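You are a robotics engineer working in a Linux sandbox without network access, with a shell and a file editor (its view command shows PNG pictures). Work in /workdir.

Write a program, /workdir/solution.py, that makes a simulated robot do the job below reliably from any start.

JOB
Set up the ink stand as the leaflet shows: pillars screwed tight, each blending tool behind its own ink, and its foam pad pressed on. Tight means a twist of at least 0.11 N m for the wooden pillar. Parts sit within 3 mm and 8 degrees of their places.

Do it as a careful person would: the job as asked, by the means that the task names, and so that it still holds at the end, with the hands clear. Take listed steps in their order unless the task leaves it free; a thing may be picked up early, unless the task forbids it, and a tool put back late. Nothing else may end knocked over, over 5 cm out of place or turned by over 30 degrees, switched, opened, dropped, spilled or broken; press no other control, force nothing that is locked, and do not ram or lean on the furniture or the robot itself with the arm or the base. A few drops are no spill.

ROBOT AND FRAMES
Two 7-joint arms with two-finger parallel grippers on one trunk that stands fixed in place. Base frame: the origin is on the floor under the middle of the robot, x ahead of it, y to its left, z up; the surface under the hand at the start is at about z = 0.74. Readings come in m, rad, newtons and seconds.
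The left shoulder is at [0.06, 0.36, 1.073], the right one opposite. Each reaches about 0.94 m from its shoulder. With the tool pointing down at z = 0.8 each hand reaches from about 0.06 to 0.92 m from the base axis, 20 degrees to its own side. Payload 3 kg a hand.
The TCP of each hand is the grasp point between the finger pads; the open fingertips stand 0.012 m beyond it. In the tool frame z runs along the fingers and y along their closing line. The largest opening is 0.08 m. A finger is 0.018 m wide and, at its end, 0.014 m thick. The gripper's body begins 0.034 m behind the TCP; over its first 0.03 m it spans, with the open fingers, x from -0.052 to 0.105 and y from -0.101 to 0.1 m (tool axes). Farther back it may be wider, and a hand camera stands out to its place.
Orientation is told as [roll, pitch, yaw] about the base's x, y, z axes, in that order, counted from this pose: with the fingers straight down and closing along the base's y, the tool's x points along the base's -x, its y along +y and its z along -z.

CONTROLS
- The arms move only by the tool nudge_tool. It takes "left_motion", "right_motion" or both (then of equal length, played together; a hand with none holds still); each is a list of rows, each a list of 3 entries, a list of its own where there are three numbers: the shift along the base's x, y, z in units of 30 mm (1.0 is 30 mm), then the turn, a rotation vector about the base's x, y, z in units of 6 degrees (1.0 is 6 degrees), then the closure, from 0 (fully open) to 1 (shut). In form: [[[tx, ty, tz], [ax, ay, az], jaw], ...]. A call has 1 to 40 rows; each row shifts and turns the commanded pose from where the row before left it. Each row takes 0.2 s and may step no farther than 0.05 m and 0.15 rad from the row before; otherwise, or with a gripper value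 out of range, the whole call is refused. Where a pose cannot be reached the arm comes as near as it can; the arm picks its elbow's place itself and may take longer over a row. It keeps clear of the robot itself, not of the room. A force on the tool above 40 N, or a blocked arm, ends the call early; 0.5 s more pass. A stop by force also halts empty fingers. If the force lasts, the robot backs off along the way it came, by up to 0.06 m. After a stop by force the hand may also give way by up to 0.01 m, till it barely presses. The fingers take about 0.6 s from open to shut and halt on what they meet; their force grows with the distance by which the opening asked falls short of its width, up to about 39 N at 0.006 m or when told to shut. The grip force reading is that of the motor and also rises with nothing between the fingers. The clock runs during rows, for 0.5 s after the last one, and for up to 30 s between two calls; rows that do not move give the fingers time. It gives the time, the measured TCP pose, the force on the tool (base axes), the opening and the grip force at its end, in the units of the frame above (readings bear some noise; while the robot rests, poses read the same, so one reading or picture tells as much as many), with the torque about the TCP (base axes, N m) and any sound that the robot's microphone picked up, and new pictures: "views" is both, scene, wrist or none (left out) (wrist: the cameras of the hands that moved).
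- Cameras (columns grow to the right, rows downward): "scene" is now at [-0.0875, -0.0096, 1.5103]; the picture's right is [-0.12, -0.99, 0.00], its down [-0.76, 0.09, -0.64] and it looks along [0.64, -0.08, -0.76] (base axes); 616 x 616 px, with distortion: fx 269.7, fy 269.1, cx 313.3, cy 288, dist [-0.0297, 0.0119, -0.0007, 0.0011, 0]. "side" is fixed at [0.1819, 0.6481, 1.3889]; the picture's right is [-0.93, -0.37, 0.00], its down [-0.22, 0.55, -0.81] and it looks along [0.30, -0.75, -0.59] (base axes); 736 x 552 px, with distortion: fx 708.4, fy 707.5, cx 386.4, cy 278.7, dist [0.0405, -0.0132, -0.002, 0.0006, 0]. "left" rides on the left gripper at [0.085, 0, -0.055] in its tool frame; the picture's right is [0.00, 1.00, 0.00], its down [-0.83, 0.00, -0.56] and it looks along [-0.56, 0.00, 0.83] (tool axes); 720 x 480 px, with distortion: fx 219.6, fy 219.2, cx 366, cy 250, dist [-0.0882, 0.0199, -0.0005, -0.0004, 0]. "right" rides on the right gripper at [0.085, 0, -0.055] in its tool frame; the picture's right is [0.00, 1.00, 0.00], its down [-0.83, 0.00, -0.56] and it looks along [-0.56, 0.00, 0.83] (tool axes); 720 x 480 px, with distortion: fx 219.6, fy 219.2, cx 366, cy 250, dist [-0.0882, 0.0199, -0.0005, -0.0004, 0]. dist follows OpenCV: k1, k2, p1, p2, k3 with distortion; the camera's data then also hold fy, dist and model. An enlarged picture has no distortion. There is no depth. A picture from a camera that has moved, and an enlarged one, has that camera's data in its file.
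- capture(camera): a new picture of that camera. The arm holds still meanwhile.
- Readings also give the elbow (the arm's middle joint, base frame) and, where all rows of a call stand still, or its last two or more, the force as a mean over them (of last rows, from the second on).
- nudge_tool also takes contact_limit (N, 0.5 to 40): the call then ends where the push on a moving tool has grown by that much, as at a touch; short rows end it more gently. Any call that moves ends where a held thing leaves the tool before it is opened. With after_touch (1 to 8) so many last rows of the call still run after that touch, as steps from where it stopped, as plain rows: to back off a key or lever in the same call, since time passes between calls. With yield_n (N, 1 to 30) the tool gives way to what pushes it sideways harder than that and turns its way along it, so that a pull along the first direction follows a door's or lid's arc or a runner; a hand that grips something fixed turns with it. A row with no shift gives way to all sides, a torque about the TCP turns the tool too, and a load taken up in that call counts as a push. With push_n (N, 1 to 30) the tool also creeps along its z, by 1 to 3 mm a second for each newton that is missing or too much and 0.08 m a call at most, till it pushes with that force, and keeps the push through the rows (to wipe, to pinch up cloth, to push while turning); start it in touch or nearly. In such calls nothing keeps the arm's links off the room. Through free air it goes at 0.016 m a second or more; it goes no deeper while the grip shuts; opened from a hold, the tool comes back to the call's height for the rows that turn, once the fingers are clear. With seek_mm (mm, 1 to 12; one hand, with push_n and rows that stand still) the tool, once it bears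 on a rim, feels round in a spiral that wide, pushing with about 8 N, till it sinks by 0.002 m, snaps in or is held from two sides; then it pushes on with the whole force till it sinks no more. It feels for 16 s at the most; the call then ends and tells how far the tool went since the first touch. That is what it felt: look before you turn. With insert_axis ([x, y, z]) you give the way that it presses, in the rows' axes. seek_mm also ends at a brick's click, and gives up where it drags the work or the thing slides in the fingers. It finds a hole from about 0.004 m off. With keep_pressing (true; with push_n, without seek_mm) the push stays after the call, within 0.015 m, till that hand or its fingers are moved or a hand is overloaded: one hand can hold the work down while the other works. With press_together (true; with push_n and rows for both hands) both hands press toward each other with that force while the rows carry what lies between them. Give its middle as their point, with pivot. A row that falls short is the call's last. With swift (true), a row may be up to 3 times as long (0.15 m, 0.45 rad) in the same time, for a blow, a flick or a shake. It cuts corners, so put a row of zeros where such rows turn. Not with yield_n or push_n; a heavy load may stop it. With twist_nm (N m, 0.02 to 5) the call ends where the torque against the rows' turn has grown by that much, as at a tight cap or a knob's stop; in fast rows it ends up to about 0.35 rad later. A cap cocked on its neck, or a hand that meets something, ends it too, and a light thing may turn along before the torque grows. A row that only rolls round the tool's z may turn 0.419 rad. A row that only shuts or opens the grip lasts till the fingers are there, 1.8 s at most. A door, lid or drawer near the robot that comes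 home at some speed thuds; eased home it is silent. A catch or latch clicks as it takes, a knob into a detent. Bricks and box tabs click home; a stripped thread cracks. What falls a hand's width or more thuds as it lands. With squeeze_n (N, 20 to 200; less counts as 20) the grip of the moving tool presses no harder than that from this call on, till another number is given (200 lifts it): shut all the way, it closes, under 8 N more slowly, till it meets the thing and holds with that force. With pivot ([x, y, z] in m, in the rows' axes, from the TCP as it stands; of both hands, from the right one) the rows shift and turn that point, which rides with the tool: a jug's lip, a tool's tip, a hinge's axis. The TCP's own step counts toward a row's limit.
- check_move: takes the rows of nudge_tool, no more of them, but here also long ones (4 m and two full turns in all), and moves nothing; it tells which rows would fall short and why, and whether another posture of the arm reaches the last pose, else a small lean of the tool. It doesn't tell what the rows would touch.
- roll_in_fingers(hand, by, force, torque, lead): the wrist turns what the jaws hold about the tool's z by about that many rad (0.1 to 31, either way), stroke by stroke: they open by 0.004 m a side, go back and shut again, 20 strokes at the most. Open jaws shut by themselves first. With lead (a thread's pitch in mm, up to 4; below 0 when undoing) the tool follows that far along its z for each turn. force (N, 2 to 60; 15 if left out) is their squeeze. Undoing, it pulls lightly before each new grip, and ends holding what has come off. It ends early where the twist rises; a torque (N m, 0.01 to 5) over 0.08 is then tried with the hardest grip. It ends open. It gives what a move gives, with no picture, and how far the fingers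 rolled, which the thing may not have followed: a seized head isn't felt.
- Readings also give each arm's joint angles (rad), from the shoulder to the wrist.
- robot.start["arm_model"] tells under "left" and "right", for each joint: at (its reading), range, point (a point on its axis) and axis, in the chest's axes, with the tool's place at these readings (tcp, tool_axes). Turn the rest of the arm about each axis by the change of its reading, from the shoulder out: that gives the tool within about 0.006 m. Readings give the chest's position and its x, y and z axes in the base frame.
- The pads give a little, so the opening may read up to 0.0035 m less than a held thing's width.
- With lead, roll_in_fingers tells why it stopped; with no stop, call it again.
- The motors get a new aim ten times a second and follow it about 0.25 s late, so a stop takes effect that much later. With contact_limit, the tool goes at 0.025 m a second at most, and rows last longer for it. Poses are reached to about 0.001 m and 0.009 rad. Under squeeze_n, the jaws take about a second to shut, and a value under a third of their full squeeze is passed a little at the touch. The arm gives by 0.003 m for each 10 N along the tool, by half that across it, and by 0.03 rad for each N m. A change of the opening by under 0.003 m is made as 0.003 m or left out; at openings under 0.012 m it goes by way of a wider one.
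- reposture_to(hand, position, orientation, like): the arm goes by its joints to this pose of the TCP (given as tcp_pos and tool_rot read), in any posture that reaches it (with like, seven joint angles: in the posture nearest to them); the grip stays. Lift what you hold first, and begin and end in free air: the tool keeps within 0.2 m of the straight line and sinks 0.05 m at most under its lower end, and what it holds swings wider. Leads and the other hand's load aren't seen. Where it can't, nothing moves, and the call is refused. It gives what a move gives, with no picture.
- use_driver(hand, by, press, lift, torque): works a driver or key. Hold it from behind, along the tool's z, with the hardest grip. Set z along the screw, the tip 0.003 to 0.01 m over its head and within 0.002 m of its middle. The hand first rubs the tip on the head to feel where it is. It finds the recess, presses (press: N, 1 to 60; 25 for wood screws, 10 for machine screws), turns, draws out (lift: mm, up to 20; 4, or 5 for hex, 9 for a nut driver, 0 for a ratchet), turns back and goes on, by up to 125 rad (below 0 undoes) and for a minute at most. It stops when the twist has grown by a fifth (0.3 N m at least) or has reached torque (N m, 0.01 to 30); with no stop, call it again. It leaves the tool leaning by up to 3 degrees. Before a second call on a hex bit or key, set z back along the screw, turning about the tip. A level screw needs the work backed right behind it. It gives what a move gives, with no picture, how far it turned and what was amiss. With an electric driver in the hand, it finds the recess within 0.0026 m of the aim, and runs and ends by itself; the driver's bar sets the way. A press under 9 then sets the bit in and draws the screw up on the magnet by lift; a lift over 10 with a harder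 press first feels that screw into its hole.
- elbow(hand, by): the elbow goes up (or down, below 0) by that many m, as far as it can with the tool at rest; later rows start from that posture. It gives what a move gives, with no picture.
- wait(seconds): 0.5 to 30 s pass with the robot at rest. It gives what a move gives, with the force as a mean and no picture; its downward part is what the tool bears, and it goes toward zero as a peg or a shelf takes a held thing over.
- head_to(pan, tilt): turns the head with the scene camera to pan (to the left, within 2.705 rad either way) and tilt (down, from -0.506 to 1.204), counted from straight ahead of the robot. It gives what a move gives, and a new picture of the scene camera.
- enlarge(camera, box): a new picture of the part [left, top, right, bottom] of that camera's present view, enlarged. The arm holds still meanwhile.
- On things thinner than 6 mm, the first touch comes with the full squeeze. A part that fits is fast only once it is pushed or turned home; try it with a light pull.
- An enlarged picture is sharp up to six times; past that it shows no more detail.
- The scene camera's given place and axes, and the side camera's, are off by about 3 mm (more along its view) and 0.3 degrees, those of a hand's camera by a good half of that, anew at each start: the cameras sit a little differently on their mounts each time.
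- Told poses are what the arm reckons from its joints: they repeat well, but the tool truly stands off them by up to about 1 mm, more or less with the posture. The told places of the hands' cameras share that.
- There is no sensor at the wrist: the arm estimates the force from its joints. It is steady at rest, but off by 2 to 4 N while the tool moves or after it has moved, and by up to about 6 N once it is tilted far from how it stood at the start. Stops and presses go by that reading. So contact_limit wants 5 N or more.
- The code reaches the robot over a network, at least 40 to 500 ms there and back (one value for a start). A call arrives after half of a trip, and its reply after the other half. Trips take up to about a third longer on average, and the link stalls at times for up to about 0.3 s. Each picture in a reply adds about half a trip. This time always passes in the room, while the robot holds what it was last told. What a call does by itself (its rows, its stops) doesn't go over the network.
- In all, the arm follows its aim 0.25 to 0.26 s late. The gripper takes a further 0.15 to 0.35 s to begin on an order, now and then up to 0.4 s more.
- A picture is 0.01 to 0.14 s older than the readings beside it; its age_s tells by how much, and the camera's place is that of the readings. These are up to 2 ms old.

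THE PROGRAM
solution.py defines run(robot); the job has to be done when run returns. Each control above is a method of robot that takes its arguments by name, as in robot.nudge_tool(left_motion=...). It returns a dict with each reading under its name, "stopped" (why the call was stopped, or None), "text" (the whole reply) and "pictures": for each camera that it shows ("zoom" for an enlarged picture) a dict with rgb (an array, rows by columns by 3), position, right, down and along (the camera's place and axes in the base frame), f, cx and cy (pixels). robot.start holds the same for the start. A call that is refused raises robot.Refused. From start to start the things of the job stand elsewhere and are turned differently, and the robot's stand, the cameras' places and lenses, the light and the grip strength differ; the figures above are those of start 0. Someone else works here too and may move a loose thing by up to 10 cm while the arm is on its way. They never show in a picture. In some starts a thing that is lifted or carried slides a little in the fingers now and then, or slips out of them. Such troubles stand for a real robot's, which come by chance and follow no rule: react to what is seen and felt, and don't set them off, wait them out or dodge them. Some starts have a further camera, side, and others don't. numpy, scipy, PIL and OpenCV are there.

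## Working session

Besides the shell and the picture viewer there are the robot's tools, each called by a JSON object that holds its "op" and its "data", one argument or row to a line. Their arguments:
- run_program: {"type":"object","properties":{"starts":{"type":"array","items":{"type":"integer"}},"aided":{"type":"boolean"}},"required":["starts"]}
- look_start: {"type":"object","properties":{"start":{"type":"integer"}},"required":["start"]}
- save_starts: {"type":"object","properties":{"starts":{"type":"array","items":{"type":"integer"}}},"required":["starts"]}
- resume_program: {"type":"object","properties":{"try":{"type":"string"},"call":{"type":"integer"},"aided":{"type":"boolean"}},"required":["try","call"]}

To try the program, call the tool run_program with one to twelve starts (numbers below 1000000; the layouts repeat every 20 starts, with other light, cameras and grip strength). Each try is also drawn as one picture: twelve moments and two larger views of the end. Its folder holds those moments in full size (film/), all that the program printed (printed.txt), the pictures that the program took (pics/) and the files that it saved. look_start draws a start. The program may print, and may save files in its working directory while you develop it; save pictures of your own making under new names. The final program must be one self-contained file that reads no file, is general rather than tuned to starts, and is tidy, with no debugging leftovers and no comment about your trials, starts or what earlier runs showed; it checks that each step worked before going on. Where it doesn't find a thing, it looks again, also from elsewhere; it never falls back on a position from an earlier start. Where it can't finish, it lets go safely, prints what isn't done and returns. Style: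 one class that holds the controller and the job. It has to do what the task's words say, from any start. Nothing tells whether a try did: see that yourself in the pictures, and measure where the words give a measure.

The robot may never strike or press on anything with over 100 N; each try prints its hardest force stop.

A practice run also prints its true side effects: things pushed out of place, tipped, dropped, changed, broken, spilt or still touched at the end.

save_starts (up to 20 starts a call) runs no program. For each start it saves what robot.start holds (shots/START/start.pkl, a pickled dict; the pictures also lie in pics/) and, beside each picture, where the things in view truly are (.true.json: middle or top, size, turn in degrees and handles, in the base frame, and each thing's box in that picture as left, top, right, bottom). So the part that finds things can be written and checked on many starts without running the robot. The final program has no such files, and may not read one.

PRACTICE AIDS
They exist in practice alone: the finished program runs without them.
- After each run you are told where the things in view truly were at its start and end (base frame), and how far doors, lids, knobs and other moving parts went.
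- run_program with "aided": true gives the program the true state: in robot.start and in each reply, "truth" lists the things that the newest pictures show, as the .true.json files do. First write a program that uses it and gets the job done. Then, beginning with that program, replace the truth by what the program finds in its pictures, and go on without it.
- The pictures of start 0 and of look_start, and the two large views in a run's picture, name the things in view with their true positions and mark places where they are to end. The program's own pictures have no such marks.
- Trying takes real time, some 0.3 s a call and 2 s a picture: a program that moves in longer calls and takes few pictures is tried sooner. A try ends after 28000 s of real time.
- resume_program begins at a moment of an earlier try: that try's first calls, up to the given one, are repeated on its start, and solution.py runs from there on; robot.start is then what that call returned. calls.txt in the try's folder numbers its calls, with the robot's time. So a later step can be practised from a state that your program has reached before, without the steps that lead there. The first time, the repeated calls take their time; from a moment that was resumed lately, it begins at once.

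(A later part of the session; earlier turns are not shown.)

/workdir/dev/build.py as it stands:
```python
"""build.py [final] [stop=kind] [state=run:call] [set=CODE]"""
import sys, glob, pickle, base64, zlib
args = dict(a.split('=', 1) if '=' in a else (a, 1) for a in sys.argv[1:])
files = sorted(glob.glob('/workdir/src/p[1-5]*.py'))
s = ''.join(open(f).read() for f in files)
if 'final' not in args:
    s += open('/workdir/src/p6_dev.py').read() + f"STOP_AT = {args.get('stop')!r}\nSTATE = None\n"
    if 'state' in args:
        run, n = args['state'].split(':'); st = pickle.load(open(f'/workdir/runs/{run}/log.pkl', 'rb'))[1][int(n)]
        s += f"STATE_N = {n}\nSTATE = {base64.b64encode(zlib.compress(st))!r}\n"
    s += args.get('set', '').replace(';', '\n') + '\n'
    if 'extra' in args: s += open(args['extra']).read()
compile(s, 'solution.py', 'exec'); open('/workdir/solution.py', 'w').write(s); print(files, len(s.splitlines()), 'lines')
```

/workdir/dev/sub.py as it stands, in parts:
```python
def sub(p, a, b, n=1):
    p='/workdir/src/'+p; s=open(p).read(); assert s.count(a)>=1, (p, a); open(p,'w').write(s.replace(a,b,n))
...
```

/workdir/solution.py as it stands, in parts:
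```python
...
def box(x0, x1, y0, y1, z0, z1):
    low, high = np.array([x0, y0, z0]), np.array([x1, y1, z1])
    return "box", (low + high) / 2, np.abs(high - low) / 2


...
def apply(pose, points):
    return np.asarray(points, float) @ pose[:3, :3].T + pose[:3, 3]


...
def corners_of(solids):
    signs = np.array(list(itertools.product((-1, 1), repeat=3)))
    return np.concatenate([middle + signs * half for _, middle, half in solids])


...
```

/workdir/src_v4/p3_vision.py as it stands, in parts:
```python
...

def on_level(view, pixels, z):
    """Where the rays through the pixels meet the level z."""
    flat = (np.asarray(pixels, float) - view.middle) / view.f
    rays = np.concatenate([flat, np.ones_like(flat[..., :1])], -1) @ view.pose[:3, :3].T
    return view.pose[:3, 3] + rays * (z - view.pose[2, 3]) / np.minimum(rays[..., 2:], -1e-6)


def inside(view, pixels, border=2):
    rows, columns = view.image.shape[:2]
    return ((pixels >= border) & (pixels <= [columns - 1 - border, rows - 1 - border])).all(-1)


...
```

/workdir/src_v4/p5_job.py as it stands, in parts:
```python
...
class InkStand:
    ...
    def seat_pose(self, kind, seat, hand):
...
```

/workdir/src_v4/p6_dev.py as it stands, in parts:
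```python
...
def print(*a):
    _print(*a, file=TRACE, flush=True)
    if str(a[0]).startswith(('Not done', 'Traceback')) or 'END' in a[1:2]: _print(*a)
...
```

```bash
cd /workdir && sed -n 1,400p src/p5_job.py
```

```text
# ---------------------------------------------------------------- the job

ENTRY = {"pillar": 0.019, "rail": 0.022, "cube": 0.016, "tool": 0.06, "pad": 0.014}
LINE_UP = {"pillar": 0.017, "rail": 0.02, "cube": 0.009, "tool": 0.057, "pad": 0.0015}
DROPS = {"pillar": [0.0], "rail": [0.0], "cube": np.arange(0.0005, 0.015, 0.001),
         "tool": [0.0005, 0.005, 0.012, 0.02, 0.03], "pad": [0.0016, 0.003, 0.005]}
TIGHT_TORQUE, PAD_PRESS, DRAG_PRESS = 0.16, 19, 7
SLACK, SLIDE = 0.0026, 0.01
WAY_DOWN = np.linspace(0, 0.1, 5)
MOST_SETBACKS, MOST_MOVES = 10, 70


def clearance(kind, pose):
    """How far a thing has to rise from where it rests to be free."""
    return ENTRY["tool"] if kind == "tool" and tilt_of(pose) < 0.5 else 0.012


class Setback(Exception):
    """A step did not work; the robot looks around again and has another go."""


class InkStand:
    """Controls the robot and does the job."""

    def __init__(self, robot):
        self.robot = robot
        self.readings = dict(robot.start)
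        self.arms = {hand: arm_of(robot.start, hand) for hand in HANDS}
        self.lenses = dict(robot.start["pictures"])
        self.mounts = dict.fromkeys(HANDS, CAMERA_MOUNT)
        self.gains = dict.fromkeys(self.lenses, (1, 1, 1))
        self.jaws = dict.fromkeys(HANDS, 0.0)
        self.working = None
        self.held = None
        self.plates = {}
        self.fixtures = {}
        self.things = []
        self.order = None
        self.out_of_reach = []
        self.failed_grips = []
        self.shoves = []
        self.misses = collections.Counter()
        self.surveys = self.moves = self.setbacks = 0

    # ---- moving

    def call(self, control, **arguments):
        reply = getattr(self.robot, control)(**arguments)
        self.readings.update(reply)
        return reply.get("stopped")

    def tool(self, hand):
        rotation = Rotation.from_euler("xyz", self.readings[hand + "_tool_rot"]).as_matrix()
        return frame(rotation @ DOWN, self.readings[hand + "_tcp_pos"])

    def opening(self, hand):
        return self.readings[hand + "_opening"]

    def play(self, hand, rows, **options):
        return self.call("nudge_tool", **{hand + "_motion": rows}, **options)

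    def move(self, hand, goal, stride=0.02, **options):
        rows = rows_between(self.tool(hand), goal, self.jaws[hand], stride)
        return self.play(hand, rows + still_rows(1, self.jaws[hand]), **options)

    def feel_to(self, hand, goal, limit, slack):
        """Moves gently till the hand meets something; tells whether it got near enough to the goal."""
        for _ in range(2):
            self.move(hand, goal, contact_limit=limit)
            if apart(self.tool(hand), goal) < slack:
                return True
        return False

    def settle(self, hand, goal, lever=0.05):
        """Creeps to a nearby pose; the joints stick, so that may take several small moves."""
        for attempt in range(6):
            error = difference(goal, self.tool(hand)) * [1, 1, 0.6, lever, lever, lever]
            if np.abs(error).max() < 0.00025 + 0.00005 * attempt or self.move(hand, goal):
                return

    def set_opening(self, hand, opening, **options):
        self.jaws[hand] = float(np.clip(1 - opening / 0.08, 0, 1))
        self.play(hand, still_rows(2, self.jaws[hand]), **options)

    def solids(self, without=None):
        parts = list(self.fixtures.items()) + [(t.kind, t.pose) for t in self.things if t is not without]
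        return [solid for kind, pose in parts for solid in placed(SOLIDS[kind], pose)]

    def use(self, hand):
        """Only one hand at a time works over the table."""
        if self.working not in (None, hand):
            self.park(self.working)
        self.working = hand

    def park(self, hand):
        self.travel(hand, frame(DOWN, (0.39, 0.57 * SIDE[hand], 1.08)))

    def travel(self, hand, goal):
        """Takes a hand, with what it holds, up, over everything else and down to a pose."""
        self.use(hand)
        points, gaps = hand_skin(round(80 * (1 - self.jaws[hand]))), gauge(self.solids(self.held))
        if self.held:
            points = np.r_[hand_skin(40), apply(self.held.in_hand, skin(SOLIDS[self.held.kind]))]
        stopped, floor, longest = None, TABLE_Z, LONGEST_SWEEP
        for _ in range(14):
            if np.linalg.norm(difference(goal, self.tool(hand)) * [1, 1, 0, 0.1, 0.1, 0.1]) < 0.014:
                stopped = self.move(hand, goal, contact_limit=15)
                break
            sweep = next_sweep(self.arms[hand], self.readings[hand + "_joint angles"],
                               np.array([self.tool(hand), goal]), floor, longest, points, gaps)
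            if sweep is None:
                break
            try:
                stopped = self.move(hand, sweep.start, 0.045) or self.call(
                    "reposture_to", hand=hand, position=sweep.end[:3, 3].tolist(), like=sweep.posture.tolist(),
                    orientation=Rotation.from_matrix(sweep.end[:3, :3] @ DOWN).as_euler("xyz").tolist())
            except self.robot.Refused:
                floor, longest = min(sweep.level + 0.04, TABLE_Z + 0.3), 0.65 * longest
            if stopped:
                break
        short = not stopped and np.abs(difference(goal, self.tool(hand)) * [1, 1, 1, 0.1, 0.1, 0.1]).max() > 0.006
        if short or "blocked" in str(stopped):
            self.out_of_reach.append((hand, goal))
        if short or stopped:
            raise Setback(stopped or f"the {hand} arm finds no way there")

    # ---- looking

    def look(self, camera, points):
        """An enlarged view that takes in the points."""
        lens, screens = self.lenses[camera], []
        if camera in HANDS:
            pose = self.tool(camera) @ self.mounts[camera]
            screens = placed(hand_solids(self.opening(camera)), self.tool(camera))
        else:
            pose = camera_pose(lens)
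        local = apply(inverse(pose), points)
        flat = np.clip(local[:, :2] / np.maximum(local[:, 2:], 0.01), -2, 2)
        square = (flat ** 2).sum(1, keepdims=True)
        pixels = lens["f"] * flat * (1 + lens["dist"][0] * square + lens["dist"][1] * square ** 2)
        size = np.array(lens["rgb"].shape[1::-1])
        low = np.clip(pixels.min(0) + [lens["cx"], lens["cy"]], 0, size - 60)
        high = np.clip(pixels.max(0) + [lens["cx"], lens["cy"]], low + 60, size)
        picture = self.robot.enlarge(camera=camera, box=[int(v) for v in (*low, *high)])["pictures"]["zoom"]
        return make_view(picture, pose, self.gains[camera], screens)

    def look_at(self, camera, kind, pose, margin):
        shape = [(name, middle, half + margin) for name, middle, half in SOLIDS[kind]]
        return self.look(camera, apply(pose, corners_of(shape)))

    def hold_camera(self, hand, place, yaw, pitch):
        """Brings a hand's camera to a place over the kit, or as near to it as the arm reaches with ease."""
        plate, arm = self.fixtures["plate"], self.arms[hand]
        rotation = plate[:3, :3] @ spin(z=np.radians(yaw)) @ spin(y=np.radians(pitch)) @ DOWN
        spot = apply(plate, place) - rotation @ CAMERA_MOUNT[:3, 3]
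        easy = arm.points[0] + 0.5 * unit(spot - arm.points[0])
        tools = np.array([frame(rotation, (*point[:2], spot[2])) for point in np.linspace(spot, easy, 12)])
        self.travel(hand, tools[np.argmax(follow(arm, easy_postures(arm, tools), tools)[1] < 4)])

    def balance(self, camera, plate, views):
        """Sets a camera's colour gains so that the plate looks grey."""
        colours = paint_samples("plate", "white", plate, views) / self.gains[camera]
        colours = colours[colours.max(1) <= max(245, np.percentile(colours.max(1), 20))]
        self.gains[camera] = 1 / np.median(colours / colours.mean(1, keepdims=True), 0)

    def find_kit(self):
        """Finds the plate, the rack and the leaflet with the head, and reads the order of the inks."""
        for hand in HANDS:
            self.park(hand)
        area = box(0.28, 0.95, -0.5, 0.5, TABLE_Z, TABLE_Z + 0.05)
        for pan, tilt in ((0, 0.85), (0.2, 0.7), (-0.2, 0.7), (0, 0.6)):
            self.call("head_to", pan=pan, tilt=tilt)
            self.lenses["scene"] = self.readings["pictures"]["scene"]
            view = self.look("scene", corners_of([area]) + [0, pan, 0])
            grid = tiles(shift(z=TABLE_Z - TABLE_LEVEL), (0.3, 0.85), (-0.4, 0.4), 0.01)
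            plate, quality = find_flat("plate", [spin(z=a) for a in np.linspace(-0.6, 0.6, 17)], grid, 0.01, view)
            if quality < 0.6:
                continue
            self.balance("scene", plate, [view])
            view = self.look("scene", apply(plate, corners_of([box(0.1, 0.4, -0.36, 0.4, 0, 0.2)])))
            leans = [plate[:3, :3] @ spin(z=a) @ spin(y=-np.pi / 3) for a in np.linspace(-0.4, 0.4, 17)]
            grid = tiles(plate @ shift(z=LEAFLET_LEVEL), (0.15, 0.5), (-0.35, 0.35), 0.01)
            leaflet, _ = find_flat("leaflet", leans, grid, 0.01, view)
            self.order = None if leaflet is None else read_order(leaflet, self.look_at("scene", "leaflet", leaflet, 0))
            if self.order:
                self.fixtures = {"plate": plate, "board": plate, "leaflet": leaflet}
                return
        raise Setback("the base plate or the leaflet cannot be seen")

    def calibrate(self, hand):
        """Looks at the plate from four sides to learn where it is and how the camera sits on the hand."""
        side, plate, views = -SIDE[hand], self.fixtures["plate"], []
        for place, yaw, pitch in (((-0.06, 0, 0.2), 0, 0), ((-0.04, -0.04 * side, 0.17), 45 * side, 22),
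                                  ((0, -0.11 * side, 0.19), 90 * side, 0), ((0.03, -0.04 * side, 0.2), 130 * side, 10)):
            self.hold_camera(hand, place, yaw, pitch)
            views.append(self.look_at(hand, "plate", plate, 0.012))
        grid = tiles(frame(plate[:3, :3], (*plate[:2, 3], TABLE_Z - TABLE_LEVEL)), (-0.1, 0.1), (-0.1, 0.1), 0.005)
        plate, quality = find_flat("plate", [spin(z=heading(plate[:3, 0]))], grid, 0.005, views[0])
        if quality > 0.4:
            level = frame(spin(z=heading(plate[:3, 0])), (*plate[:2, 3], TABLE_Z - TABLE_LEVEL))
            plate, correction, quality = fit_mount(level, views)
        if quality < 0.6:
            raise Setback(f"the {hand} hand's camera does not show the base plate")
        self.mounts[hand] = self.mounts[hand] @ correction
        self.plates[hand] = self.fixtures["plate"] = self.fixtures["board"] = plate
        self.balance(hand, plate, views)

    def overviews(self, hand):
        """Wide views of the hand's half of the table, each time from other places."""
        if hand not in self.plates:
            self.calibrate(hand)
        views = []
        for k, y in enumerate((0.06, 0.24, 0.42)):
            x, pitch = ((-0.09, 8), (0.06, 30), (-0.02, 18))[(k % 2 + self.surveys) % 3]
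            self.hold_camera(hand, (x, y * SIDE[hand], 0.31), 0, pitch)
            area = box(-0.21, 0.25, -0.28, 0.28, BOARD_LEVEL, BOARD_LEVEL)
            views.append(self.look(hand, apply(self.plates[hand] @ shift(y=0.9 * y * SIDE[hand]), corners_of([area]))))
        return views

    def survey(self):
        """Finds all the parts that are not in their places yet."""
        hands = sorted(HANDS, key=lambda hand: hand != self.working)
        views = [view for hand in hands for view in self.overviews(hand)]
        self.surveys += 1
        plate = self.fixtures["plate"]
        region = plate, (-0.22, 0.28), (-0.6, 0.6)
        grid = tiles(plate @ shift(z=RACK_LEVEL), *region[1:], 0.006)
        guesses = itertools.islice(likely_poses("rack", [frame(plate[:3, :3])], grid, views, 0.006), 12)
        racks = [judged("rack", guess, views, [0.01, 0.01, 0.0001, 0.0005, 0.0005, 0.1], 0.007) for guess, _ in guesses]
        rack = max(racks, key=lambda thing: thing.merit, default=None)
        if rack and rack.merit > 0.5:
            self.fixtures["rack"] = rack.pose
        self.things = [thing for thing in self.things if thing.seat is not None]
        ground = self.solids()
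        views = [behind(view, [solid for solid in ground if inverse(solid[1])[2, 3] > plate[2, 3] - 0.01])
                 for view in views]
        found = []
        seen = [sighting(kind, shift(z=rise) @ self.seat_pose(kind, seat, self.working), views)
                for kind in self.unfinished()[:1] for seat in self.free_seats(kind) for rise in (0, 0.007)]
        for rests in (USUAL_RESTS, OTHER_RESTS):
            for kind in rests:
                sure = [thing for thing in found if thing.merit > 0.76]
                wanted = COUNT[kind] - sum(thing.kind == kind for thing in self.things + sure)
                if wanted:
                    known = self.things + [thing for thing in sure if thing.merit > 0.84]
                    seen += sightings(kind, rests[kind], region, ground, views, known, wanted)
                    found = distinct(seen, self.things, views)
        self.things += found
        for thing in found:
            if self.seat_for(thing) is None:
                thing.hue = None

    def inspect(self, hand, thing, *other_poses):
        """Measures a thing from close by; it is near where it was or near one of the other poses."""
        solids = self.solids(thing)
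        views = [behind(self.look_at(hand, thing.kind, thing.pose, 0.015), solids)]
        seen = best_of(sighting(thing.kind, thing.pose, views), (sighting(thing.kind, p, views) for p in other_poses))
        if thing.kind == "pad" and tilt_of(thing.pose) < 0.5:
            seen = best_of(flat_pad(thing.pose[:3, 3], solids, views), [seen], 0.1)
        if seen.merit < 0.45 and seen.quality < 0.75:
            raise Setback(f"the {thing.kind} is not where it was")
        thing.pose = seen.pose
        if seen.hue is not None and seen.merit > 0.8 * seen.quality:
            thing.hue = seen.hue

    def study(self, hand, thing):
        """Measures a thing from a safe height, from a side where little is in the way of the camera."""
        plate, solids = self.plates[hand], self.solids(thing)
        body = apply(shift(z=0.01) @ thing.pose, skin(SOLIDS[thing.kind][:1]))
        places = {yaw: apply(inverse(plate), thing.pose[:3, 3]) + spin(z=np.radians(yaw)) @ [-0.11, 0, 0.187]
                  for yaw in SIDE[hand] * np.array([0, -45, 45, -90, -130])}
        yaw = min(places, key=lambda yaw: hidden(solids, body, apply(plate, places[yaw]), 0).mean() + abs(yaw) / 300)
        self.jaws[hand] = 1 - (WIDTH[thing.kind] + 0.012) / 0.08
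        self.hold_camera(hand, places[yaw], yaw, 0)
        self.inspect(hand, thing)

    def inspect_held(self, hand, also=np.zeros((0, 3))):
        """Measures how the held thing sits in the fingers; the view also takes in the points given."""
        thing, tool = self.held, self.tool(hand)
        view = self.look(hand, np.r_[apply(tool @ thing.in_hand, 1.3 * corners_of(SOLIDS[thing.kind])), also])
        soft = thing.kind == "pad"
        squash = np.diag([1, self.opening(hand) / WIDTH["pad"] if soft else 1, 1, 1])

        def attempt(slide, x=0.0, lean=0.0, swivel=0.03 if soft else 0.1):
            start = shift(z=-slide) @ tool @ frame(spin(y=lean), (x, 0, 0))
            guess = start @ squash @ thing.in_hand
            freedom = [0.0004, 0.0004, 0.002] if soft else [0.002, 0.0005, 0.004]
            pose, quality = fit(thing.kind, guess, [view], freedom + [0.015, swivel, 0.015], 0.003, tool[:3, :3])
            return SimpleNamespace(pose=stepped(start @ thing.in_hand, difference(pose, guess)), merit=quality)

        slides = np.arange(0, {"pillar": 0.022, "pad": 0.007}.get(thing.kind, 0.01), 0.003)
        seen = best_of(best_of(attempt(0.0, swivel=0.01), [attempt(0.0)]), map(attempt, slides[1:]))
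        if seen.merit < 0.65 and not soft:
            others = itertools.product((0, 0.005, 0.01), (-0.005, 0, 0.005), (-0.2, 0, 0.2))
            seen = best_of(seen, itertools.starmap(attempt, others))
        if seen.merit < 0.35:
            raise Setback(f"the {thing.kind} does not sit well in the fingers")
        thing.pose, thing.in_hand = seen.pose, inverse(tool) @ seen.pose
        return view

    def gripped(self, hand):
        least, most = {"pad": (-0.013, 0.003), "cube": (-0.005, 0.007)}.get(self.held.kind, (-0.005, 0.003))
        return least < self.opening(hand) - WIDTH[self.held.kind] < most

    def check_grip(self, hand):
        if not self.gripped(hand):
            raise Setback(f"the {self.held.kind} is not in the fingers")

    # ---- planning

    def hands_near(self, thing):
        return sorted(HANDS, key=lambda hand: np.linalg.norm(thing.pose[:3, 3] - self.arms[hand].points[0]))

    def seated(self, kind):
        return [thing for thing in self.things if thing.kind == kind and thing.seat is not None]

    def loose(self, kind):
        return [thing for thing in self.things if thing.kind == kind and thing.seat is None]

    def free_seats(self, kind):
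        return [seat for seat in range(COUNT[kind]) if all(thing.seat != seat for thing in self.seated(kind))]

    def seat_for(self, thing):
        """The number of the place where a loose thing belongs, or None if its colour is unclear."""
        free = self.free_seats(thing.kind)
        if "ink" not in PAINTS[thing.kind]:
            return free[0]
        others = [other for other in self.loose(thing.kind) if other is not thing]
        ink = name_inks([other.hue for other in [thing] + others], [self.order[k] for k in free])[0]
        return ink and self.order.index(ink)

    def seat_pose(self, kind, seat, hand):
        rail_top = PILLAR_LENGTH + RAIL_THICKNESS
        place = {"plate": (0, 0, 0), "pillar": (STUD_X, STUD_Y * (-1) ** seat, PILLAR_LENGTH / 2),
                 "rail": (STUD_X, 0, rail_top - RAIL_THICKNESS / 2),
                 "cube": (POCKET_X, PLACES_Y[seat], 0.01 - POCKET_DEPTH),
                 "tool": (STUD_X, PLACES_Y[seat], rail_top + HEAD_HEIGHT / 2),
                 "pad": (STUD_X, PLACES_Y[seat], rail_top + HEAD_HEIGHT + PAD_HEIGHT / 2)}[kind]
        return self.plates[hand] @ shift(*place)

    def blocker(self, thing):
        """Another loose thing that lies where this one belongs, or None."""
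        body = body_of(thing.kind, self.seat_pose(thing.kind, self.seat_for(thing), "right"))
        return next((other for other in self.things if other.seat is None and other is not thing
                     and distance_to(placed(SOLIDS[other.kind], other.pose), body).min() < 0.001), None)

    def free_spots(self, thing):
        """A few spots on the plate or the board with level room for a thing, the handiest first."""
        plate, solids = self.fixtures["plate"], self.solids(thing)
        solids += placed([box(-0.05, -0.014, -0.11, 0.11, 0, 0.005)], plate)
        spots = np.concatenate(tiles(plate, (-0.1, 0.14), (-0.34, 0.34), 0.02))
        spots[:, 2] = surface_under(solids, spots)
        for radius, angle in itertools.product((0.015, 0.03), np.arange(12) * np.pi / 6):
            around = spots + radius * np.array([np.cos(angle), np.sin(angle), 0])
            spots = spots[np.abs(surface_under(solids, around) - spots[:, 2]) < 0.001]
        spots = spots[(distance_to(solids, spots + 0.04 * UP) > 0.039) & (spots[:, 2] < plate[2, 3] + 0.002)]
        goal = self.seat_pose(thing.kind, self.seat_for(thing) or 0, "right")
        costs = np.linalg.norm(spots - (goal[:3, 3] + thing.pose[:3, 3]) / 2, axis=1)
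        if thing.kind != "pillar":
            costs -= 8 * np.minimum(distance_to(solids, spots + 0.13 * UP), 0.125)
        chosen = []
        for spot in spots[np.argsort(costs)]:
            if all(np.linalg.norm(spot - other) > 0.07 for other in chosen):
                chosen.append(spot)
        return chosen[:4]

    def stopovers(self, thing):
        """Groups of poses in which to set a thing down to grip it anew, the most useful first."""
        if thing.kind == "rail":
            yield from ([self.fixtures["plate"] @ shift(-0.015, y, 0.0045)] for y in (0, 0.06, -0.06))
            return
        spots = self.free_spots(thing)
        for tilt in {"pillar": [0, np.pi / 2], "tool": [1.42]}.get(thing.kind, [0, 0.5, np.pi / 2, 1.8]):
            height = foot_depth(thing.kind, spin(y=tilt)) + 0.0005
            sectors = (np.arange(12).reshape(4, 3) + 5 * self.moves) * np.pi / 6
            for yaws, spot in itertools.product(sectors if tilt else sectors[:1], spots):
                yield [frame(spin(z=yaw) @ spin(y=tilt), spot + height * UP)
                       for yaw in (yaws if tilt or thing.kind == "cube" else [0])]

    def eligible(self, hand, tool):
        """Whether a pose points downward, keeps away from the other arm and has not been tried in vain."""
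        return tool[2, 2] < -0.05 and abs(tool[2, 1]) < 0.6 and tool[1, 3] * SIDE[hand] > -0.33 \
            and not any(side == hand and alike(tool, other) for side, other in self.out_of_reach)

    def best_pose(self, hand, tools, opening, gaps, like, drops=(0.0,)):
        """Of these tool poses, raised by one of the drops, the one with a free view, most room and least strain."""
        best, points = (np.inf, None), hand_skin(round(1000 * opening))
        tools = np.array([tool for tool in tools if self.eligible(hand, tool)])
        if not len(tools):
            return best
        costs = strains(self.arms[hand], tools, gaps) + 4 * np.abs(tools[:, 2, 1])
        costs += 0.15 * np.linalg.norm(tools[:, :3, :3] - like[:3, :3], axis=(1, 2))
        costs += [3 * sum(alike(tool, other) for other in self.failed_grips) for tool in tools]
        for cost, tool in sorted(zip(costs, tools), key=lambda pair: pair[0]):
            for drop in drops:
                if cost + 150 * drop >= best[0]:
                    break
                pose = shift(z=drop) @ tool
```

```bash
cd /workdir && sed -n 401,790p src/p5_job.py
```

```text
                room, way = gaps(apply(pose, points), 0.008), [shift(z=z) @ raised(pose, 0.025) for z in WAY_DOWN]
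                if room.min() > 0.0009 and gaps(apply(way[0], SIGHT_LINE), 0.01).min() > 0.009 \
                        and all(gaps(apply(above, points), 0.002).min() > 0.0009 for above in way):
                    total = cost + 150 * drop + 1.5 * ((1 - room / 0.008) ** 3).sum()
                    best = min(best, (total, pose), key=lambda pair: pair[0])
                    break
        return best

    def placing(self, hand, thing, grip, goals, final, like):
        tools = [pose @ grip for goal in goals for pose in variants(thing.kind, goal)]
        drops = DROPS[thing.kind] if final or thing.kind == "pillar" else (0.0, 0.003, 0.007)
        return self.best_pose(hand, tools, WIDTH[thing.kind] + 0.006, gauge(self.solids(thing)), like, drops)

    def pickings(self, thing, pose):
        """The ways to take a thing at a pose, the easiest first; a slanting thing may be taken as if it were level."""
        kind, solids, ways = thing.kind, self.solids(thing), []
        gaps = gauge(solids + placed(SOLIDS[kind], pose))
        stances = [(unsunk(kind, levelled(pose), solids), False)]
        stances += [(flattened(kind, pose), True)] * (0.07 < tilt_of(pose) < 0.6)
        for (stance, rough), hand, (cost, grip) in itertools.product(stances, HANDS, grips(kind)):
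            exact = not rough and {"pillar": grip[2, 2] < -0.99, "rail": cost < 1}.get(kind, True)
            cost += 4 * np.linalg.norm(pose[:3, 3] - self.arms[hand].points[0]) + 0.7 * (hand != self.working)
            tools, drops = [variant @ grip for variant in variants(kind, stance)], (0, 0.002) if rough else (0,)
            effort, pick, opening = min(((*self.best_pose(hand, tools, opening, gaps, self.tool(hand), drops), opening)
                                         for opening in WIDTH[kind] + np.array([0.012, 0.006])),
                                        key=lambda option: option[0])
            if pick is not None:
                ways.append(SimpleNamespace(cost=cost + effort + 6 * rough, hand=hand, grip=grip, opening=opening,
                                            pick=pick, stance=stance, exact=exact))
        return sorted(ways, key=lambda way: way.cost)

    def transfer(self, thing, ways, goals, final):
        """The best of the ways to take a thing with which it can be put at one of the goals, or None."""
        best, least = None, np.inf
        for way in ways:
            if way.cost < least and (way.exact or not final):
                effort, place = self.placing(way.hand, thing, way.grip, goals, final, way.pick)
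                if way.cost + effort < least:
                    best, least = SimpleNamespace(**vars(way), place=place, goals=goals, final=final), way.cost + effort
        return best

    def plan(self, thing):
        """How to take a thing to its place or, where it is not due or no grip allows that, to a stopover."""
        seat = self.seat_for(thing)
        if seat is None:
            return None
        ways, due = self.pickings(thing, thing.pose), thing.kind == self.unfinished()[0] and not self.blocker(thing)
        direct = due and self.transfer(thing, ways, [self.seat_pose(thing.kind, seat, "right")], True)
        detours = (self.transfer(thing, ways, goals, False) for goals in self.stopovers(thing))
        return direct or next(filter(None, detours), None)

    # ---- handling

    def pick(self, thing, plan):
        """Looks at a thing from just above it, takes it and lifts it. Gives the plan as it then stands, or None."""
        for _ in range(4):
            hand, hover = plan.hand, raised(plan.pick, 0.035)
            self.jaws[hand] = 1 - plan.opening / 0.08
            self.travel(hand, hover)
            self.inspect(hand, thing)
            plan = self.plan(thing)
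            if plan is None:
                return None
            if self.working == plan.hand and np.abs(difference(raised(plan.pick, 0.035), hover)
                                                    * [30, 30, 30, 1, 1, 1]).max() < 0.6:
                self.jaws[hand] = 1 - plan.opening / 0.08
                self.travel(hand, raised(plan.pick, 0.035))
                thing.origin = plan.stance
                try:
                    self.grasp(hand, thing, plan.pick)
                except Setback:
                    self.failed_grips.append(plan.pick)
                    raise
                return plan
        raise Setback(f"the {thing.kind} looks different from every side")

    def grasp(self, hand, thing, pose):
        if not self.feel_to(hand, pose, 12, 0.003):
            raise Setback(f"something is in the way of the fingers at the {thing.kind}")
        if apart(self.tool(hand), pose) > 0.0007:
            self.move(hand, pose)
        self.set_opening(hand, 0, squeeze_n=20 if thing.kind in ("cube", "pad") else 200)
        thing.in_hand = inverse(self.tool(hand)) @ thing.origin
        thing.in_hand[1, 3] = 0
        self.held = thing
        self.check_grip(hand)
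        stopped = self.move(hand, shift(z=clearance(thing.kind, thing.pose) + 0.013) @ pose, 0.012)
        if stopped:
            raise Setback(stopped)

    def aim(self, hand, goals, final, entry):
        """Brings the held thing over a goal; gives the tool's pose for letting go of it there."""
        thing = self.held
        self.check_grip(hand)
        for lean in (0, 0.04, 0.08, 0.12) if thing.kind == "cube" else (0,):
            leaning = [goal @ shift(z=-0.01) @ frame(spin(y=-lean)) @ shift(z=0.01) for goal in goals]
            _, place = self.placing(hand, thing, inverse(thing.in_hand), leaning, final, self.tool(hand))
            if place is not None:
                self.travel(hand, shift(z=entry) @ place)
                return place
        raise Setback(f"the {thing.kind} cannot be set down as it is held")

    def surroundings(self, kind, seat, hand):
        around = box(-0.07, 0.04, -0.04, 0.04, -0.03, 0) if kind == "pillar" else box(-0.03, 0.03, -0.03, 0.03, -0.02, 0)
        return apply(self.seat_pose(kind, seat, hand), corners_of([around]))

    def seat_in(self, view, hand, thing, seat):
        """A thing's place, as the view shows the part that is to take it; only a cube or a pad may hide that part."""
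        host = HOST[thing.kind]
        goal, expected = self.seat_pose(thing.kind, seat, hand), self.seat_pose(host, seat, hand)
        view.screens += [solid for other in self.things if other.kind != host or apart(other.pose, expected) > 0.02
                         for solid in placed(SOLIDS[other.kind], other.pose)]
        pose, quality = fit(host, expected, [view], [0.001, 0.001, 0.0002, 0.0005, 0.0005, 0.002], 0.003)
        if quality > 0.35:
            return pose @ inverse(expected) @ goal
        if thing is self.held and thing.kind not in ("cube", "pad"):
            raise Setback(f"the {host} is not where it was")
        return goal

    def measure_seat(self, hand, seat):
        """Measures the held thing and its place in one view."""
        view = self.inspect_held(hand, self.surroundings(self.held.kind, seat, hand))
        return self.seat_in(view, hand, self.held, seat)

    def insert(self, hand, seat):
        """Lowers the held thing into its place, feeling for the way in where it sticks; gives that place."""
        kind, entry = self.held.kind, ENTRY[self.held.kind]
        short = {"pillar": 0.0075, "tool": 0.006}.get(kind, 0.002)
        self.aim(hand, [self.seat_pose(kind, seat, hand)], True, entry + SLIDE)
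        for _ in range(3):
            goal = self.measure_seat(hand, seat)
            place = self.aim(hand, [goal], True, entry)
            drop = (place @ self.held.in_hand)[2, 3] - goal[2, 3]
            self.settle(hand, shift(z=max(0, LINE_UP[kind] - drop)) @ place, 0.1 if kind == "rail" else 0.04)
            if drop < LINE_UP[kind]:
                self.move(hand, place, contact_limit=10)
            self.check_grip(hand)
            if self.tool(hand)[2, 3] > place[2, 3] + short and kind in ("pillar", "rail", "cube"):
                self.play(hand, still_rows(2, self.jaws[hand]), push_n=12, seek_mm=3, insert_axis=[0, 0, -1])
            if self.tool(hand)[2, 3] < place[2, 3] + short:
                return goal
            self.move(hand, shift(z=entry) @ place)
        raise Setback(f"the {kind} does not go into its place")

    def release(self, hand):
        thing, self.held = self.held, None
        thing.pose = self.tool(hand) @ thing.in_hand
        self.set_opening(hand, max(self.opening(hand), WIDTH[thing.kind]) + 0.006)

    def withdraw(self, hand):
        self.move(hand, raised(self.tool(hand), 0.04), 0.014)

    def set_down(self, hand, goals):
        entry = clearance(self.held.kind, goals[0])
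        self.aim(hand, goals, False, entry + SLIDE)
        with contextlib.suppress(Setback):
            self.inspect_held(hand)
        if not self.feel_to(hand, self.aim(hand, goals, False, entry + SLIDE), 8, 0.015):
            raise Setback(f"something is in the way of the {self.held.kind}")
        self.release(hand)
        self.withdraw(hand)

    def screw_tight(self, hand, goal):
        """Turns the pillar that stands on a stud until it is tight."""
        self.move(hand, frame(spin(z=heading(-self.tool(hand)[:3, 0])) @ DOWN, goal[:3, 3] + 0.028 * UP))
        for _ in range(4):
            stopped = self.call("roll_in_fingers", hand=hand, by=25, torque=TIGHT_TORQUE, lead=1.0)
            self.jaws[hand] = 1 - self.opening(hand) / 0.08
            if stopped and "torque asked" in stopped:
                return
        raise Setback("the pillar does not get tight")

    def touch_pose(self, hand, thing, point, slide, turns=24, also=()):
        """A pose with the shut fingertips at a point, from which they have room to slide a thing, or None."""
        gaps = gauge([(shape, into @ shift(*share * slide), half)
                      for shape, into, half in self.solids(thing) for share in (0, 0.5, 1)] + list(also))
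        groups = touches(point, heading(slide) + np.arange(turns) * 2 * np.pi / turns)
        poses = (self.best_pose(hand, tools, 0, gaps, self.tool(hand), (0, 0.003))[1] for tools in groups)
        return next((pose for pose in poses if pose is not None), None)

    def press(self, hand, thing, force, slide=np.zeros(3), lead=0.0):
        """Presses on the top of a thing with the shut fingertips, dragging it if asked to; tells whether it could."""
        top = np.r_[thing.pose[:2, 3], body_of(thing.kind, thing.pose)[:, 2].max() + 0.001]
        pose = self.touch_pose(hand, thing, top + lead * unit(slide), slide)
        if pose is None:
            return False
        self.set_opening(hand, 0, squeeze_n=200)
        self.travel(hand, shift(z=0.008) @ pose)
        idle = self.readings[hand + "_contact_force"][2]
        self.move(hand, shift(z=-0.007) @ pose, contact_limit=6)
        rows = rows_between(pose, shift(*slide) @ pose, 1.0, 0.003) + still_rows(8, 1.0)
        self.play(hand, rows, push_n=force, **({"contact_limit": 2 * force} if slide.any() else {}))
        felt = self.readings[hand + "_contact_force"][2] - idle
        self.withdraw(hand)
        self.set_opening(hand, WIDTH[thing.kind] + 0.012)
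        if felt < force - DRAG_PRESS:
            raise Setback(f"the {thing.kind} did not take the press")
        return True

    def push(self, hand, thing, slide):
        """Pushes a thing along from behind with the shut fingertips; tells whether there was room to try."""
        way, body = unit(slide), body_of(thing.kind, thing.pose)
        point = np.r_[thing.pose[:2, 3], body[:, 2].min() + 0.002]
        point += (((body - point) @ way).min() - 0.02) * way
        pose = self.touch_pose(hand, thing, point, slide + 0.008 * way, 4 if thing.kind == "pad" else 24,
                               placed(SOLIDS[thing.kind], thing.pose))
        if pose is None:
            return False
        self.set_opening(hand, 0, squeeze_n=200)
        self.travel(hand, raised(pose, 0.03))
        if self.feel_to(hand, pose, 8, 0.003):
            self.feel_to(hand, shift(*slide + 0.008 * way) @ pose, 8, 0.003)
        self.withdraw(hand)
        return True

    def shove(self, thing):
        """Slides a thing that the fingers cannot get around to where there is more room; tells whether it could."""
        solids, body = self.solids(thing), body_of(thing.kind, shift(z=0.004) @ thing.pose)
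        halo = thing.pose[:3, 3] + skin([cylinder(0.03, 0, 0.01), cylinder(0.07, 0.04, 0.09)])

        def promise(slide):
            gaps = [distance_to(solids, body + share * slide).min() for share in np.linspace(0, 1, 5)]
            tried = any(np.linalg.norm(thing.pose[:3, 3] - start) < 0.006 and unit(slide) @ way > 0.9
                        for start, way in self.shoves)
            if tried or min(gaps) < min(gaps[0], 0) - 0.0005:
                return 0.0
            room = np.minimum(distance_to(solids, halo + slide), 0.02).mean()
            return room + bool(slide.any() and self.pickings(thing, shift(*slide) @ thing.pose))

        angles = heading(variants(thing.kind, thing.pose)[0][:3, 1]) + np.arange(16) * np.pi / 8
        slides = [length * spin(z=angle)[:, 0] for length in (0.025, 0.05) for angle in angles]
        ranking = sorted(zip(map(promise, slides), slides), key=lambda pair: -pair[0])
        slides = [slide for value, slide in ranking[:8] if value > max(promise(0 * slide), 0.5 * ranking[0][0])]
        methods = [self.push] + [functools.partial(self.press, force=DRAG_PRESS, lead=lead) for lead in (0, 0.009)]
        for method, slide, hand in itertools.product(methods, slides, self.hands_near(thing)):
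            self.shoves.append((thing.pose[:3, 3], unit(slide)))
            if method(hand, thing, slide=slide):
                return True
            self.shoves.pop()
        return False

    def make_room(self, things):
        """Takes a closer look at things that seem impossible to grip, and shoves one clear if they are."""
        for thing in things:
            self.study(self.hands_near(thing)[0], thing)
            if self.plan(thing):
                return
            if self.shove(thing):
                raise Setback(f"the {thing.kind} had to be shoved clear")
        raise Setback(f"no {self.unfinished()[0]} can be found and gripped")

    def in_place(self, hand, thing, goal, slack):
        self.inspect(hand, thing, goal)
        error = min((difference(thing.pose, pose) for pose in variants(thing.kind, goal)), key=np.linalg.norm)
        turn = np.linalg.norm(error[3:]) if thing.kind in PERIOD else tilt_of(thing.pose)
        return max(np.hypot(error[0], error[1]), abs(error[2]) - 0.0004) < slack and turn < 0.1

    def fasten(self, hand, thing, seat, goal):
        """Screws or presses home a thing that has been put into its place, and checks how it sits."""
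        if thing.kind == "pillar":
            self.screw_tight(hand, goal)
        self.withdraw(hand)
        centring = 0.0016 + 0.0005 * self.misses["pad", seat] if thing.kind == "pad" else np.inf
        good = self.in_place(hand, thing, goal, min(centring, SLACK))
        if thing.kind == "pad" and good:
            good = self.press(hand, thing, PAD_PRESS) and self.in_place(hand, thing, goal, SLACK + 0.0006)
        for _ in range(3):
            if thing.kind == "cube" and not good and apart(thing.pose, goal) < 0.012:
                way = (goal[:3, 3] - thing.pose[:3, 3]) * [1, 1, 0] + 0.02 * thing.pose[:3, 2] * [1, 1, 0]
                good = self.press(hand, thing, DRAG_PRESS, way) and self.in_place(hand, thing, goal, SLACK)
        thing.seat, thing.checked = seat if good else None, True
        self.misses[thing.kind, seat] += not good

    def resume(self, thing, seat):
        """Goes on with a thing that is found at its place."""
        hand, kind = self.working, thing.kind
        self.study(hand, thing)
        goal = self.seat_in(self.look(hand, self.surroundings(kind, seat, hand)), hand, thing, seat)
        if kind == "pillar":
            _, place = self.placing(hand, thing, grips(kind)[0][1], [shift(*thing.pose[:3, 3])], True, self.tool(hand))
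            if place is None or np.linalg.norm(thing.pose[:2, 3] - goal[:2, 3]) > 0.004:
                return
            self.travel(hand, raised(place, 0.03))
            self.move(hand, place, contact_limit=12)
        self.fasten(hand, thing, seat, goal)

    def advance(self, kind):
        """Moves one part of that kind into its place, or nearer to it."""
        def urgency(thing):
            on_plate = distance_to(placed(SOLIDS["plate"], self.fixtures["plate"]), thing.pose[None, :3, 3])[0] < 0.04
            seat = self.seat_for(thing) or 0
            return self.misses[kind, seat] // 3, not on_plate, tilt_of(thing.pose) > 0.8, kind == "cube" and seat % 2

        things = sorted((thing for thing in self.loose(kind) if self.seat_for(thing) is not None), key=urgency)
        things = [self.blocker(thing) or thing for thing in things]
        for thing in things:
            seat = self.seat_for(thing)
            if thing.kind == kind and seat is not None and not thing.checked \
                    and apart(thing.pose, self.seat_pose(kind, seat, "right")) < 0.01:
                self.resume(thing, seat)
                if thing.seat is not None:
                    return
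            plan = self.plan(thing)
            if plan:
                break
        else:
            self.make_room(things)
            return
        plan = self.pick(thing, plan)
        if plan and plan.final:
            seat = self.seat_for(thing)
            goal = self.insert(plan.hand, seat)
            self.release(plan.hand)
            thing.pose = min(variants(kind, goal), key=lambda pose: np.linalg.norm(pose - thing.pose))
            self.fasten(plan.hand, thing, seat, goal)
        elif plan:
            self.set_down(plan.hand, plan.goals)

    def review(self):
        """Looks over the finished stand; a cube or pad that has left its place counts as loose again."""
        hand, views = self.working, []
        for y in (0.06, -0.06):
            self.hold_camera(hand, (-0.09, y, 0.21), 0, 0)
            views.append(self.look(hand, apply(self.plates[hand], corners_of([box(-0.06, 0.06, -0.12, 0.12, 0, 0.1)]))))
        for thing in self.seated("cube") + self.seated("pad"):
            seen = sighting(thing.kind, thing.pose, [behind(view, self.solids(thing)) for view in views])
            if seen.merit < 0.45 or apart(seen.pose, thing.pose) > 0.005:
                seat, thing.seat = thing.seat, None
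                self.resume(thing, seat)
        if self.unfinished():
            raise Setback("a part has left its place")

    def let_go(self):
        """Puts whatever is held back, or else on a free spot, and draws the hand clear."""
        hand, thing = self.working, self.held
        if thing:
            self.set_opening(hand, 0)
            spots = itertools.chain([[thing.origin]], self.stopovers(thing))
            for goals in itertools.takewhile(lambda _: self.held and self.gripped(hand), spots):
                with contextlib.suppress(Setback, self.robot.Refused):
                    self.set_down(hand, goals)
        if self.held and self.opening(hand) > 0.004:
            self.move(hand, shift(z=TABLE_Z + 0.014 - self.tool(hand)[2, 3]) @ self.tool(hand), contact_limit=8)
            self.release(hand)
        self.held = None
        if hand:
            self.move(hand, shift(z=max(0.0, TABLE_Z + 0.17 - self.tool(hand)[2, 3])) @ self.tool(hand))

    def unfinished(self):
        return [kind for kind in COUNT if len(self.seated(kind)) < COUNT[kind]]

    def work(self):
        """Looks around and builds on, until the stand is complete or a step does not work."""
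        if not self.fixtures:
            self.find_kit()
        self.survey()
        while self.unfinished():
            self.moves += 1
            if self.moves > MOST_MOVES:
                return
            before = sum(thing.seat is not None for thing in self.things)
            self.advance(self.unfinished()[0])
            if sum(thing.seat is not None for thing in self.things) > before:
                self.setbacks = 0
        self.review()

    def run(self):
        while self.setbacks < MOST_SETBACKS:
            try:
                self.work()
                break
            except (Setback, self.robot.Refused) as setback:
                print("Setback:", setback)
                self.setbacks += 1
                self.let_go()
        with contextlib.suppress(Setback):
            self.use(None)
        for kind in self.unfinished():
            print(f"Not done: {COUNT[kind] - len(self.seated(kind))} of {COUNT[kind]} {kind}s are not in place.")


def run(robot):
    InkStand(robot).run()
```

```bash
cd /workdir && cat /tmp/mock_v4.txt | tail -30; pgrep -af mock; python dev/build.py final && awk 'length>120{print FILENAME": "FNR": "length}' solution.py; python -m pyflakes solution.py 2>&1 | head; python - <<'E'
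import ast,re
s=open('/workdir/solution.py').read()
t=ast.parse(s)
names=set()
for n in ast.walk(t):
    if isinstance(n,(ast.FunctionDef,ast.ClassDef)): names.add(n.name)
for n in t.body:
    if isinstance(n,ast.Assign):
        for x in ast.walk(n.targets[0]):
            if isinstance(x,ast.Name): names.add(x.id)
for n in sorted(names):
    if len(re.findall(r'\b'+n+r'\b',s))<2: print('unused',n)
for a in set(re.findall(r'self\.(\w+)',s)):
    if len(re.findall(r'\b'+a+r'\b',s))<2: print('attr once',a)
E
```

```text
0 ok 56s 380 calls 61 sweeps 555s: s s 
1 ok 55s 374 calls 58 sweeps 534s: s s 
2 ok 45s 336 calls 49 sweeps 495s:  
3 ok 49s 355 calls 54 sweeps 528s: s 
4 ok 52s 396 calls 67 sweeps 590s: s s 
5 ok 47s 363 calls 57 sweeps 528s: s 
6 ok 51s 388 calls 64 sweeps 576s: s s 
7 ok 53s 409 calls 75 sweeps 596s: s Setback: the right arm finds no way there
['/workdir/src/p1_head.py', '/workdir/src/p2_geom.py', '/workdir/src/p3_vision.py', '/workdir/src/p4_find.py', '/workdir/src/p4b_hand.py', '/workdir/src/p5_job.py'] 1706 lines
solution.py: 1427: 121
python3.13: No module named pyflakes
unused __init__
unused on_level
```

```bash
cd /workdir && grep -ln on_level dev/*.py src/*.py; PYTHONPATH=dev python - <<'E'
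from sub import *
s=open('/workdir/src/p3_vision.py').read()
a=s.index('def on_level'); b=s.index('def inside')
open('/workdir/dev/on_level.py','w').write(s[a:b])
open('/workdir/src/p3_vision.py','w').write(s[:a]+s[b:])
sub('p5_job.py','''        around = box(-0.07, 0.04, -0.04, 0.04, -0.03, 0) if kind == "pillar" else box(-0.03, 0.03, -0.03, 0.03, -0.02, 0)
        return apply(self.seat_pose(kind, seat, hand), corners_of([around]))''','''        wide, close = box(-0.07, 0.04, -0.04, 0.04, -0.03, 0), box(-0.03, 0.03, -0.03, 0.03, -0.02, 0)
        return apply(self.seat_pose(kind, seat, hand), corners_of([wide if kind == "pillar" else close]))''')
E
python dev/build.py final && awk 'length>120{print FILENAME": "FNR": "length}' solution.py; cat /tmp/mock_v4.txt
```

```text
src/p3_vision.py
['/workdir/src/p1_head.py', '/workdir/src/p2_geom.py', '/workdir/src/p3_vision.py', '/workdir/src/p4_find.py', '/workdir/src/p4b_hand.py', '/workdir/src/p5_job.py'] 1699 lines
0 ok 56s 380 calls 61 sweeps 555s: s s 
1 ok 55s 374 calls 58 sweeps 534s: s s 
2 ok 45s 336 calls 49 sweeps 495s:  
3 ok 49s 355 calls 54 sweeps 528s: s 
4 ok 52s 396 calls 67 sweeps 590s: s s 
5 ok 47s 363 calls 57 sweeps 528s: s 
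6 ok 51s 388 calls 64 sweeps 576s: s s 
7 ok 53s 409 calls 75 sweeps 596s: s Setback: the right arm finds no way there
8 ok 56s 414 calls 71 sweeps 602s: s s s 
9 ok 46s 336 calls 49 sweeps 487s:  
10 ok 53s 375 calls 59 sweeps 551s: s s 
11 ok 51s 381 calls 60 sweeps 542s: s s 
12 ok 52s 389 calls 64 sweeps 566s: s s 
13 ok 53s 407 calls 72 sweeps 593s: s s 
14 ok 42s 353 calls 57 sweeps 505s:  
15 ok 51s 386 calls 63 sweeps 580s: s s 
16 ok 51s 361 calls 56 sweeps 542s: s 
17 ok 50s 389 calls 64 sweeps 564s: s s 
```

```bash
cd /workdir && tail -3 /tmp/mock_v4.txt && grep -c "trace\|truth" solution.py
```

```text
17 ok 50s 389 calls 64 sweeps 564s: s s 
18 ok 56s 394 calls 67 sweeps 569s: s s 
19 ok 52s 381 calls 65 sweeps 564s: s 
0
```

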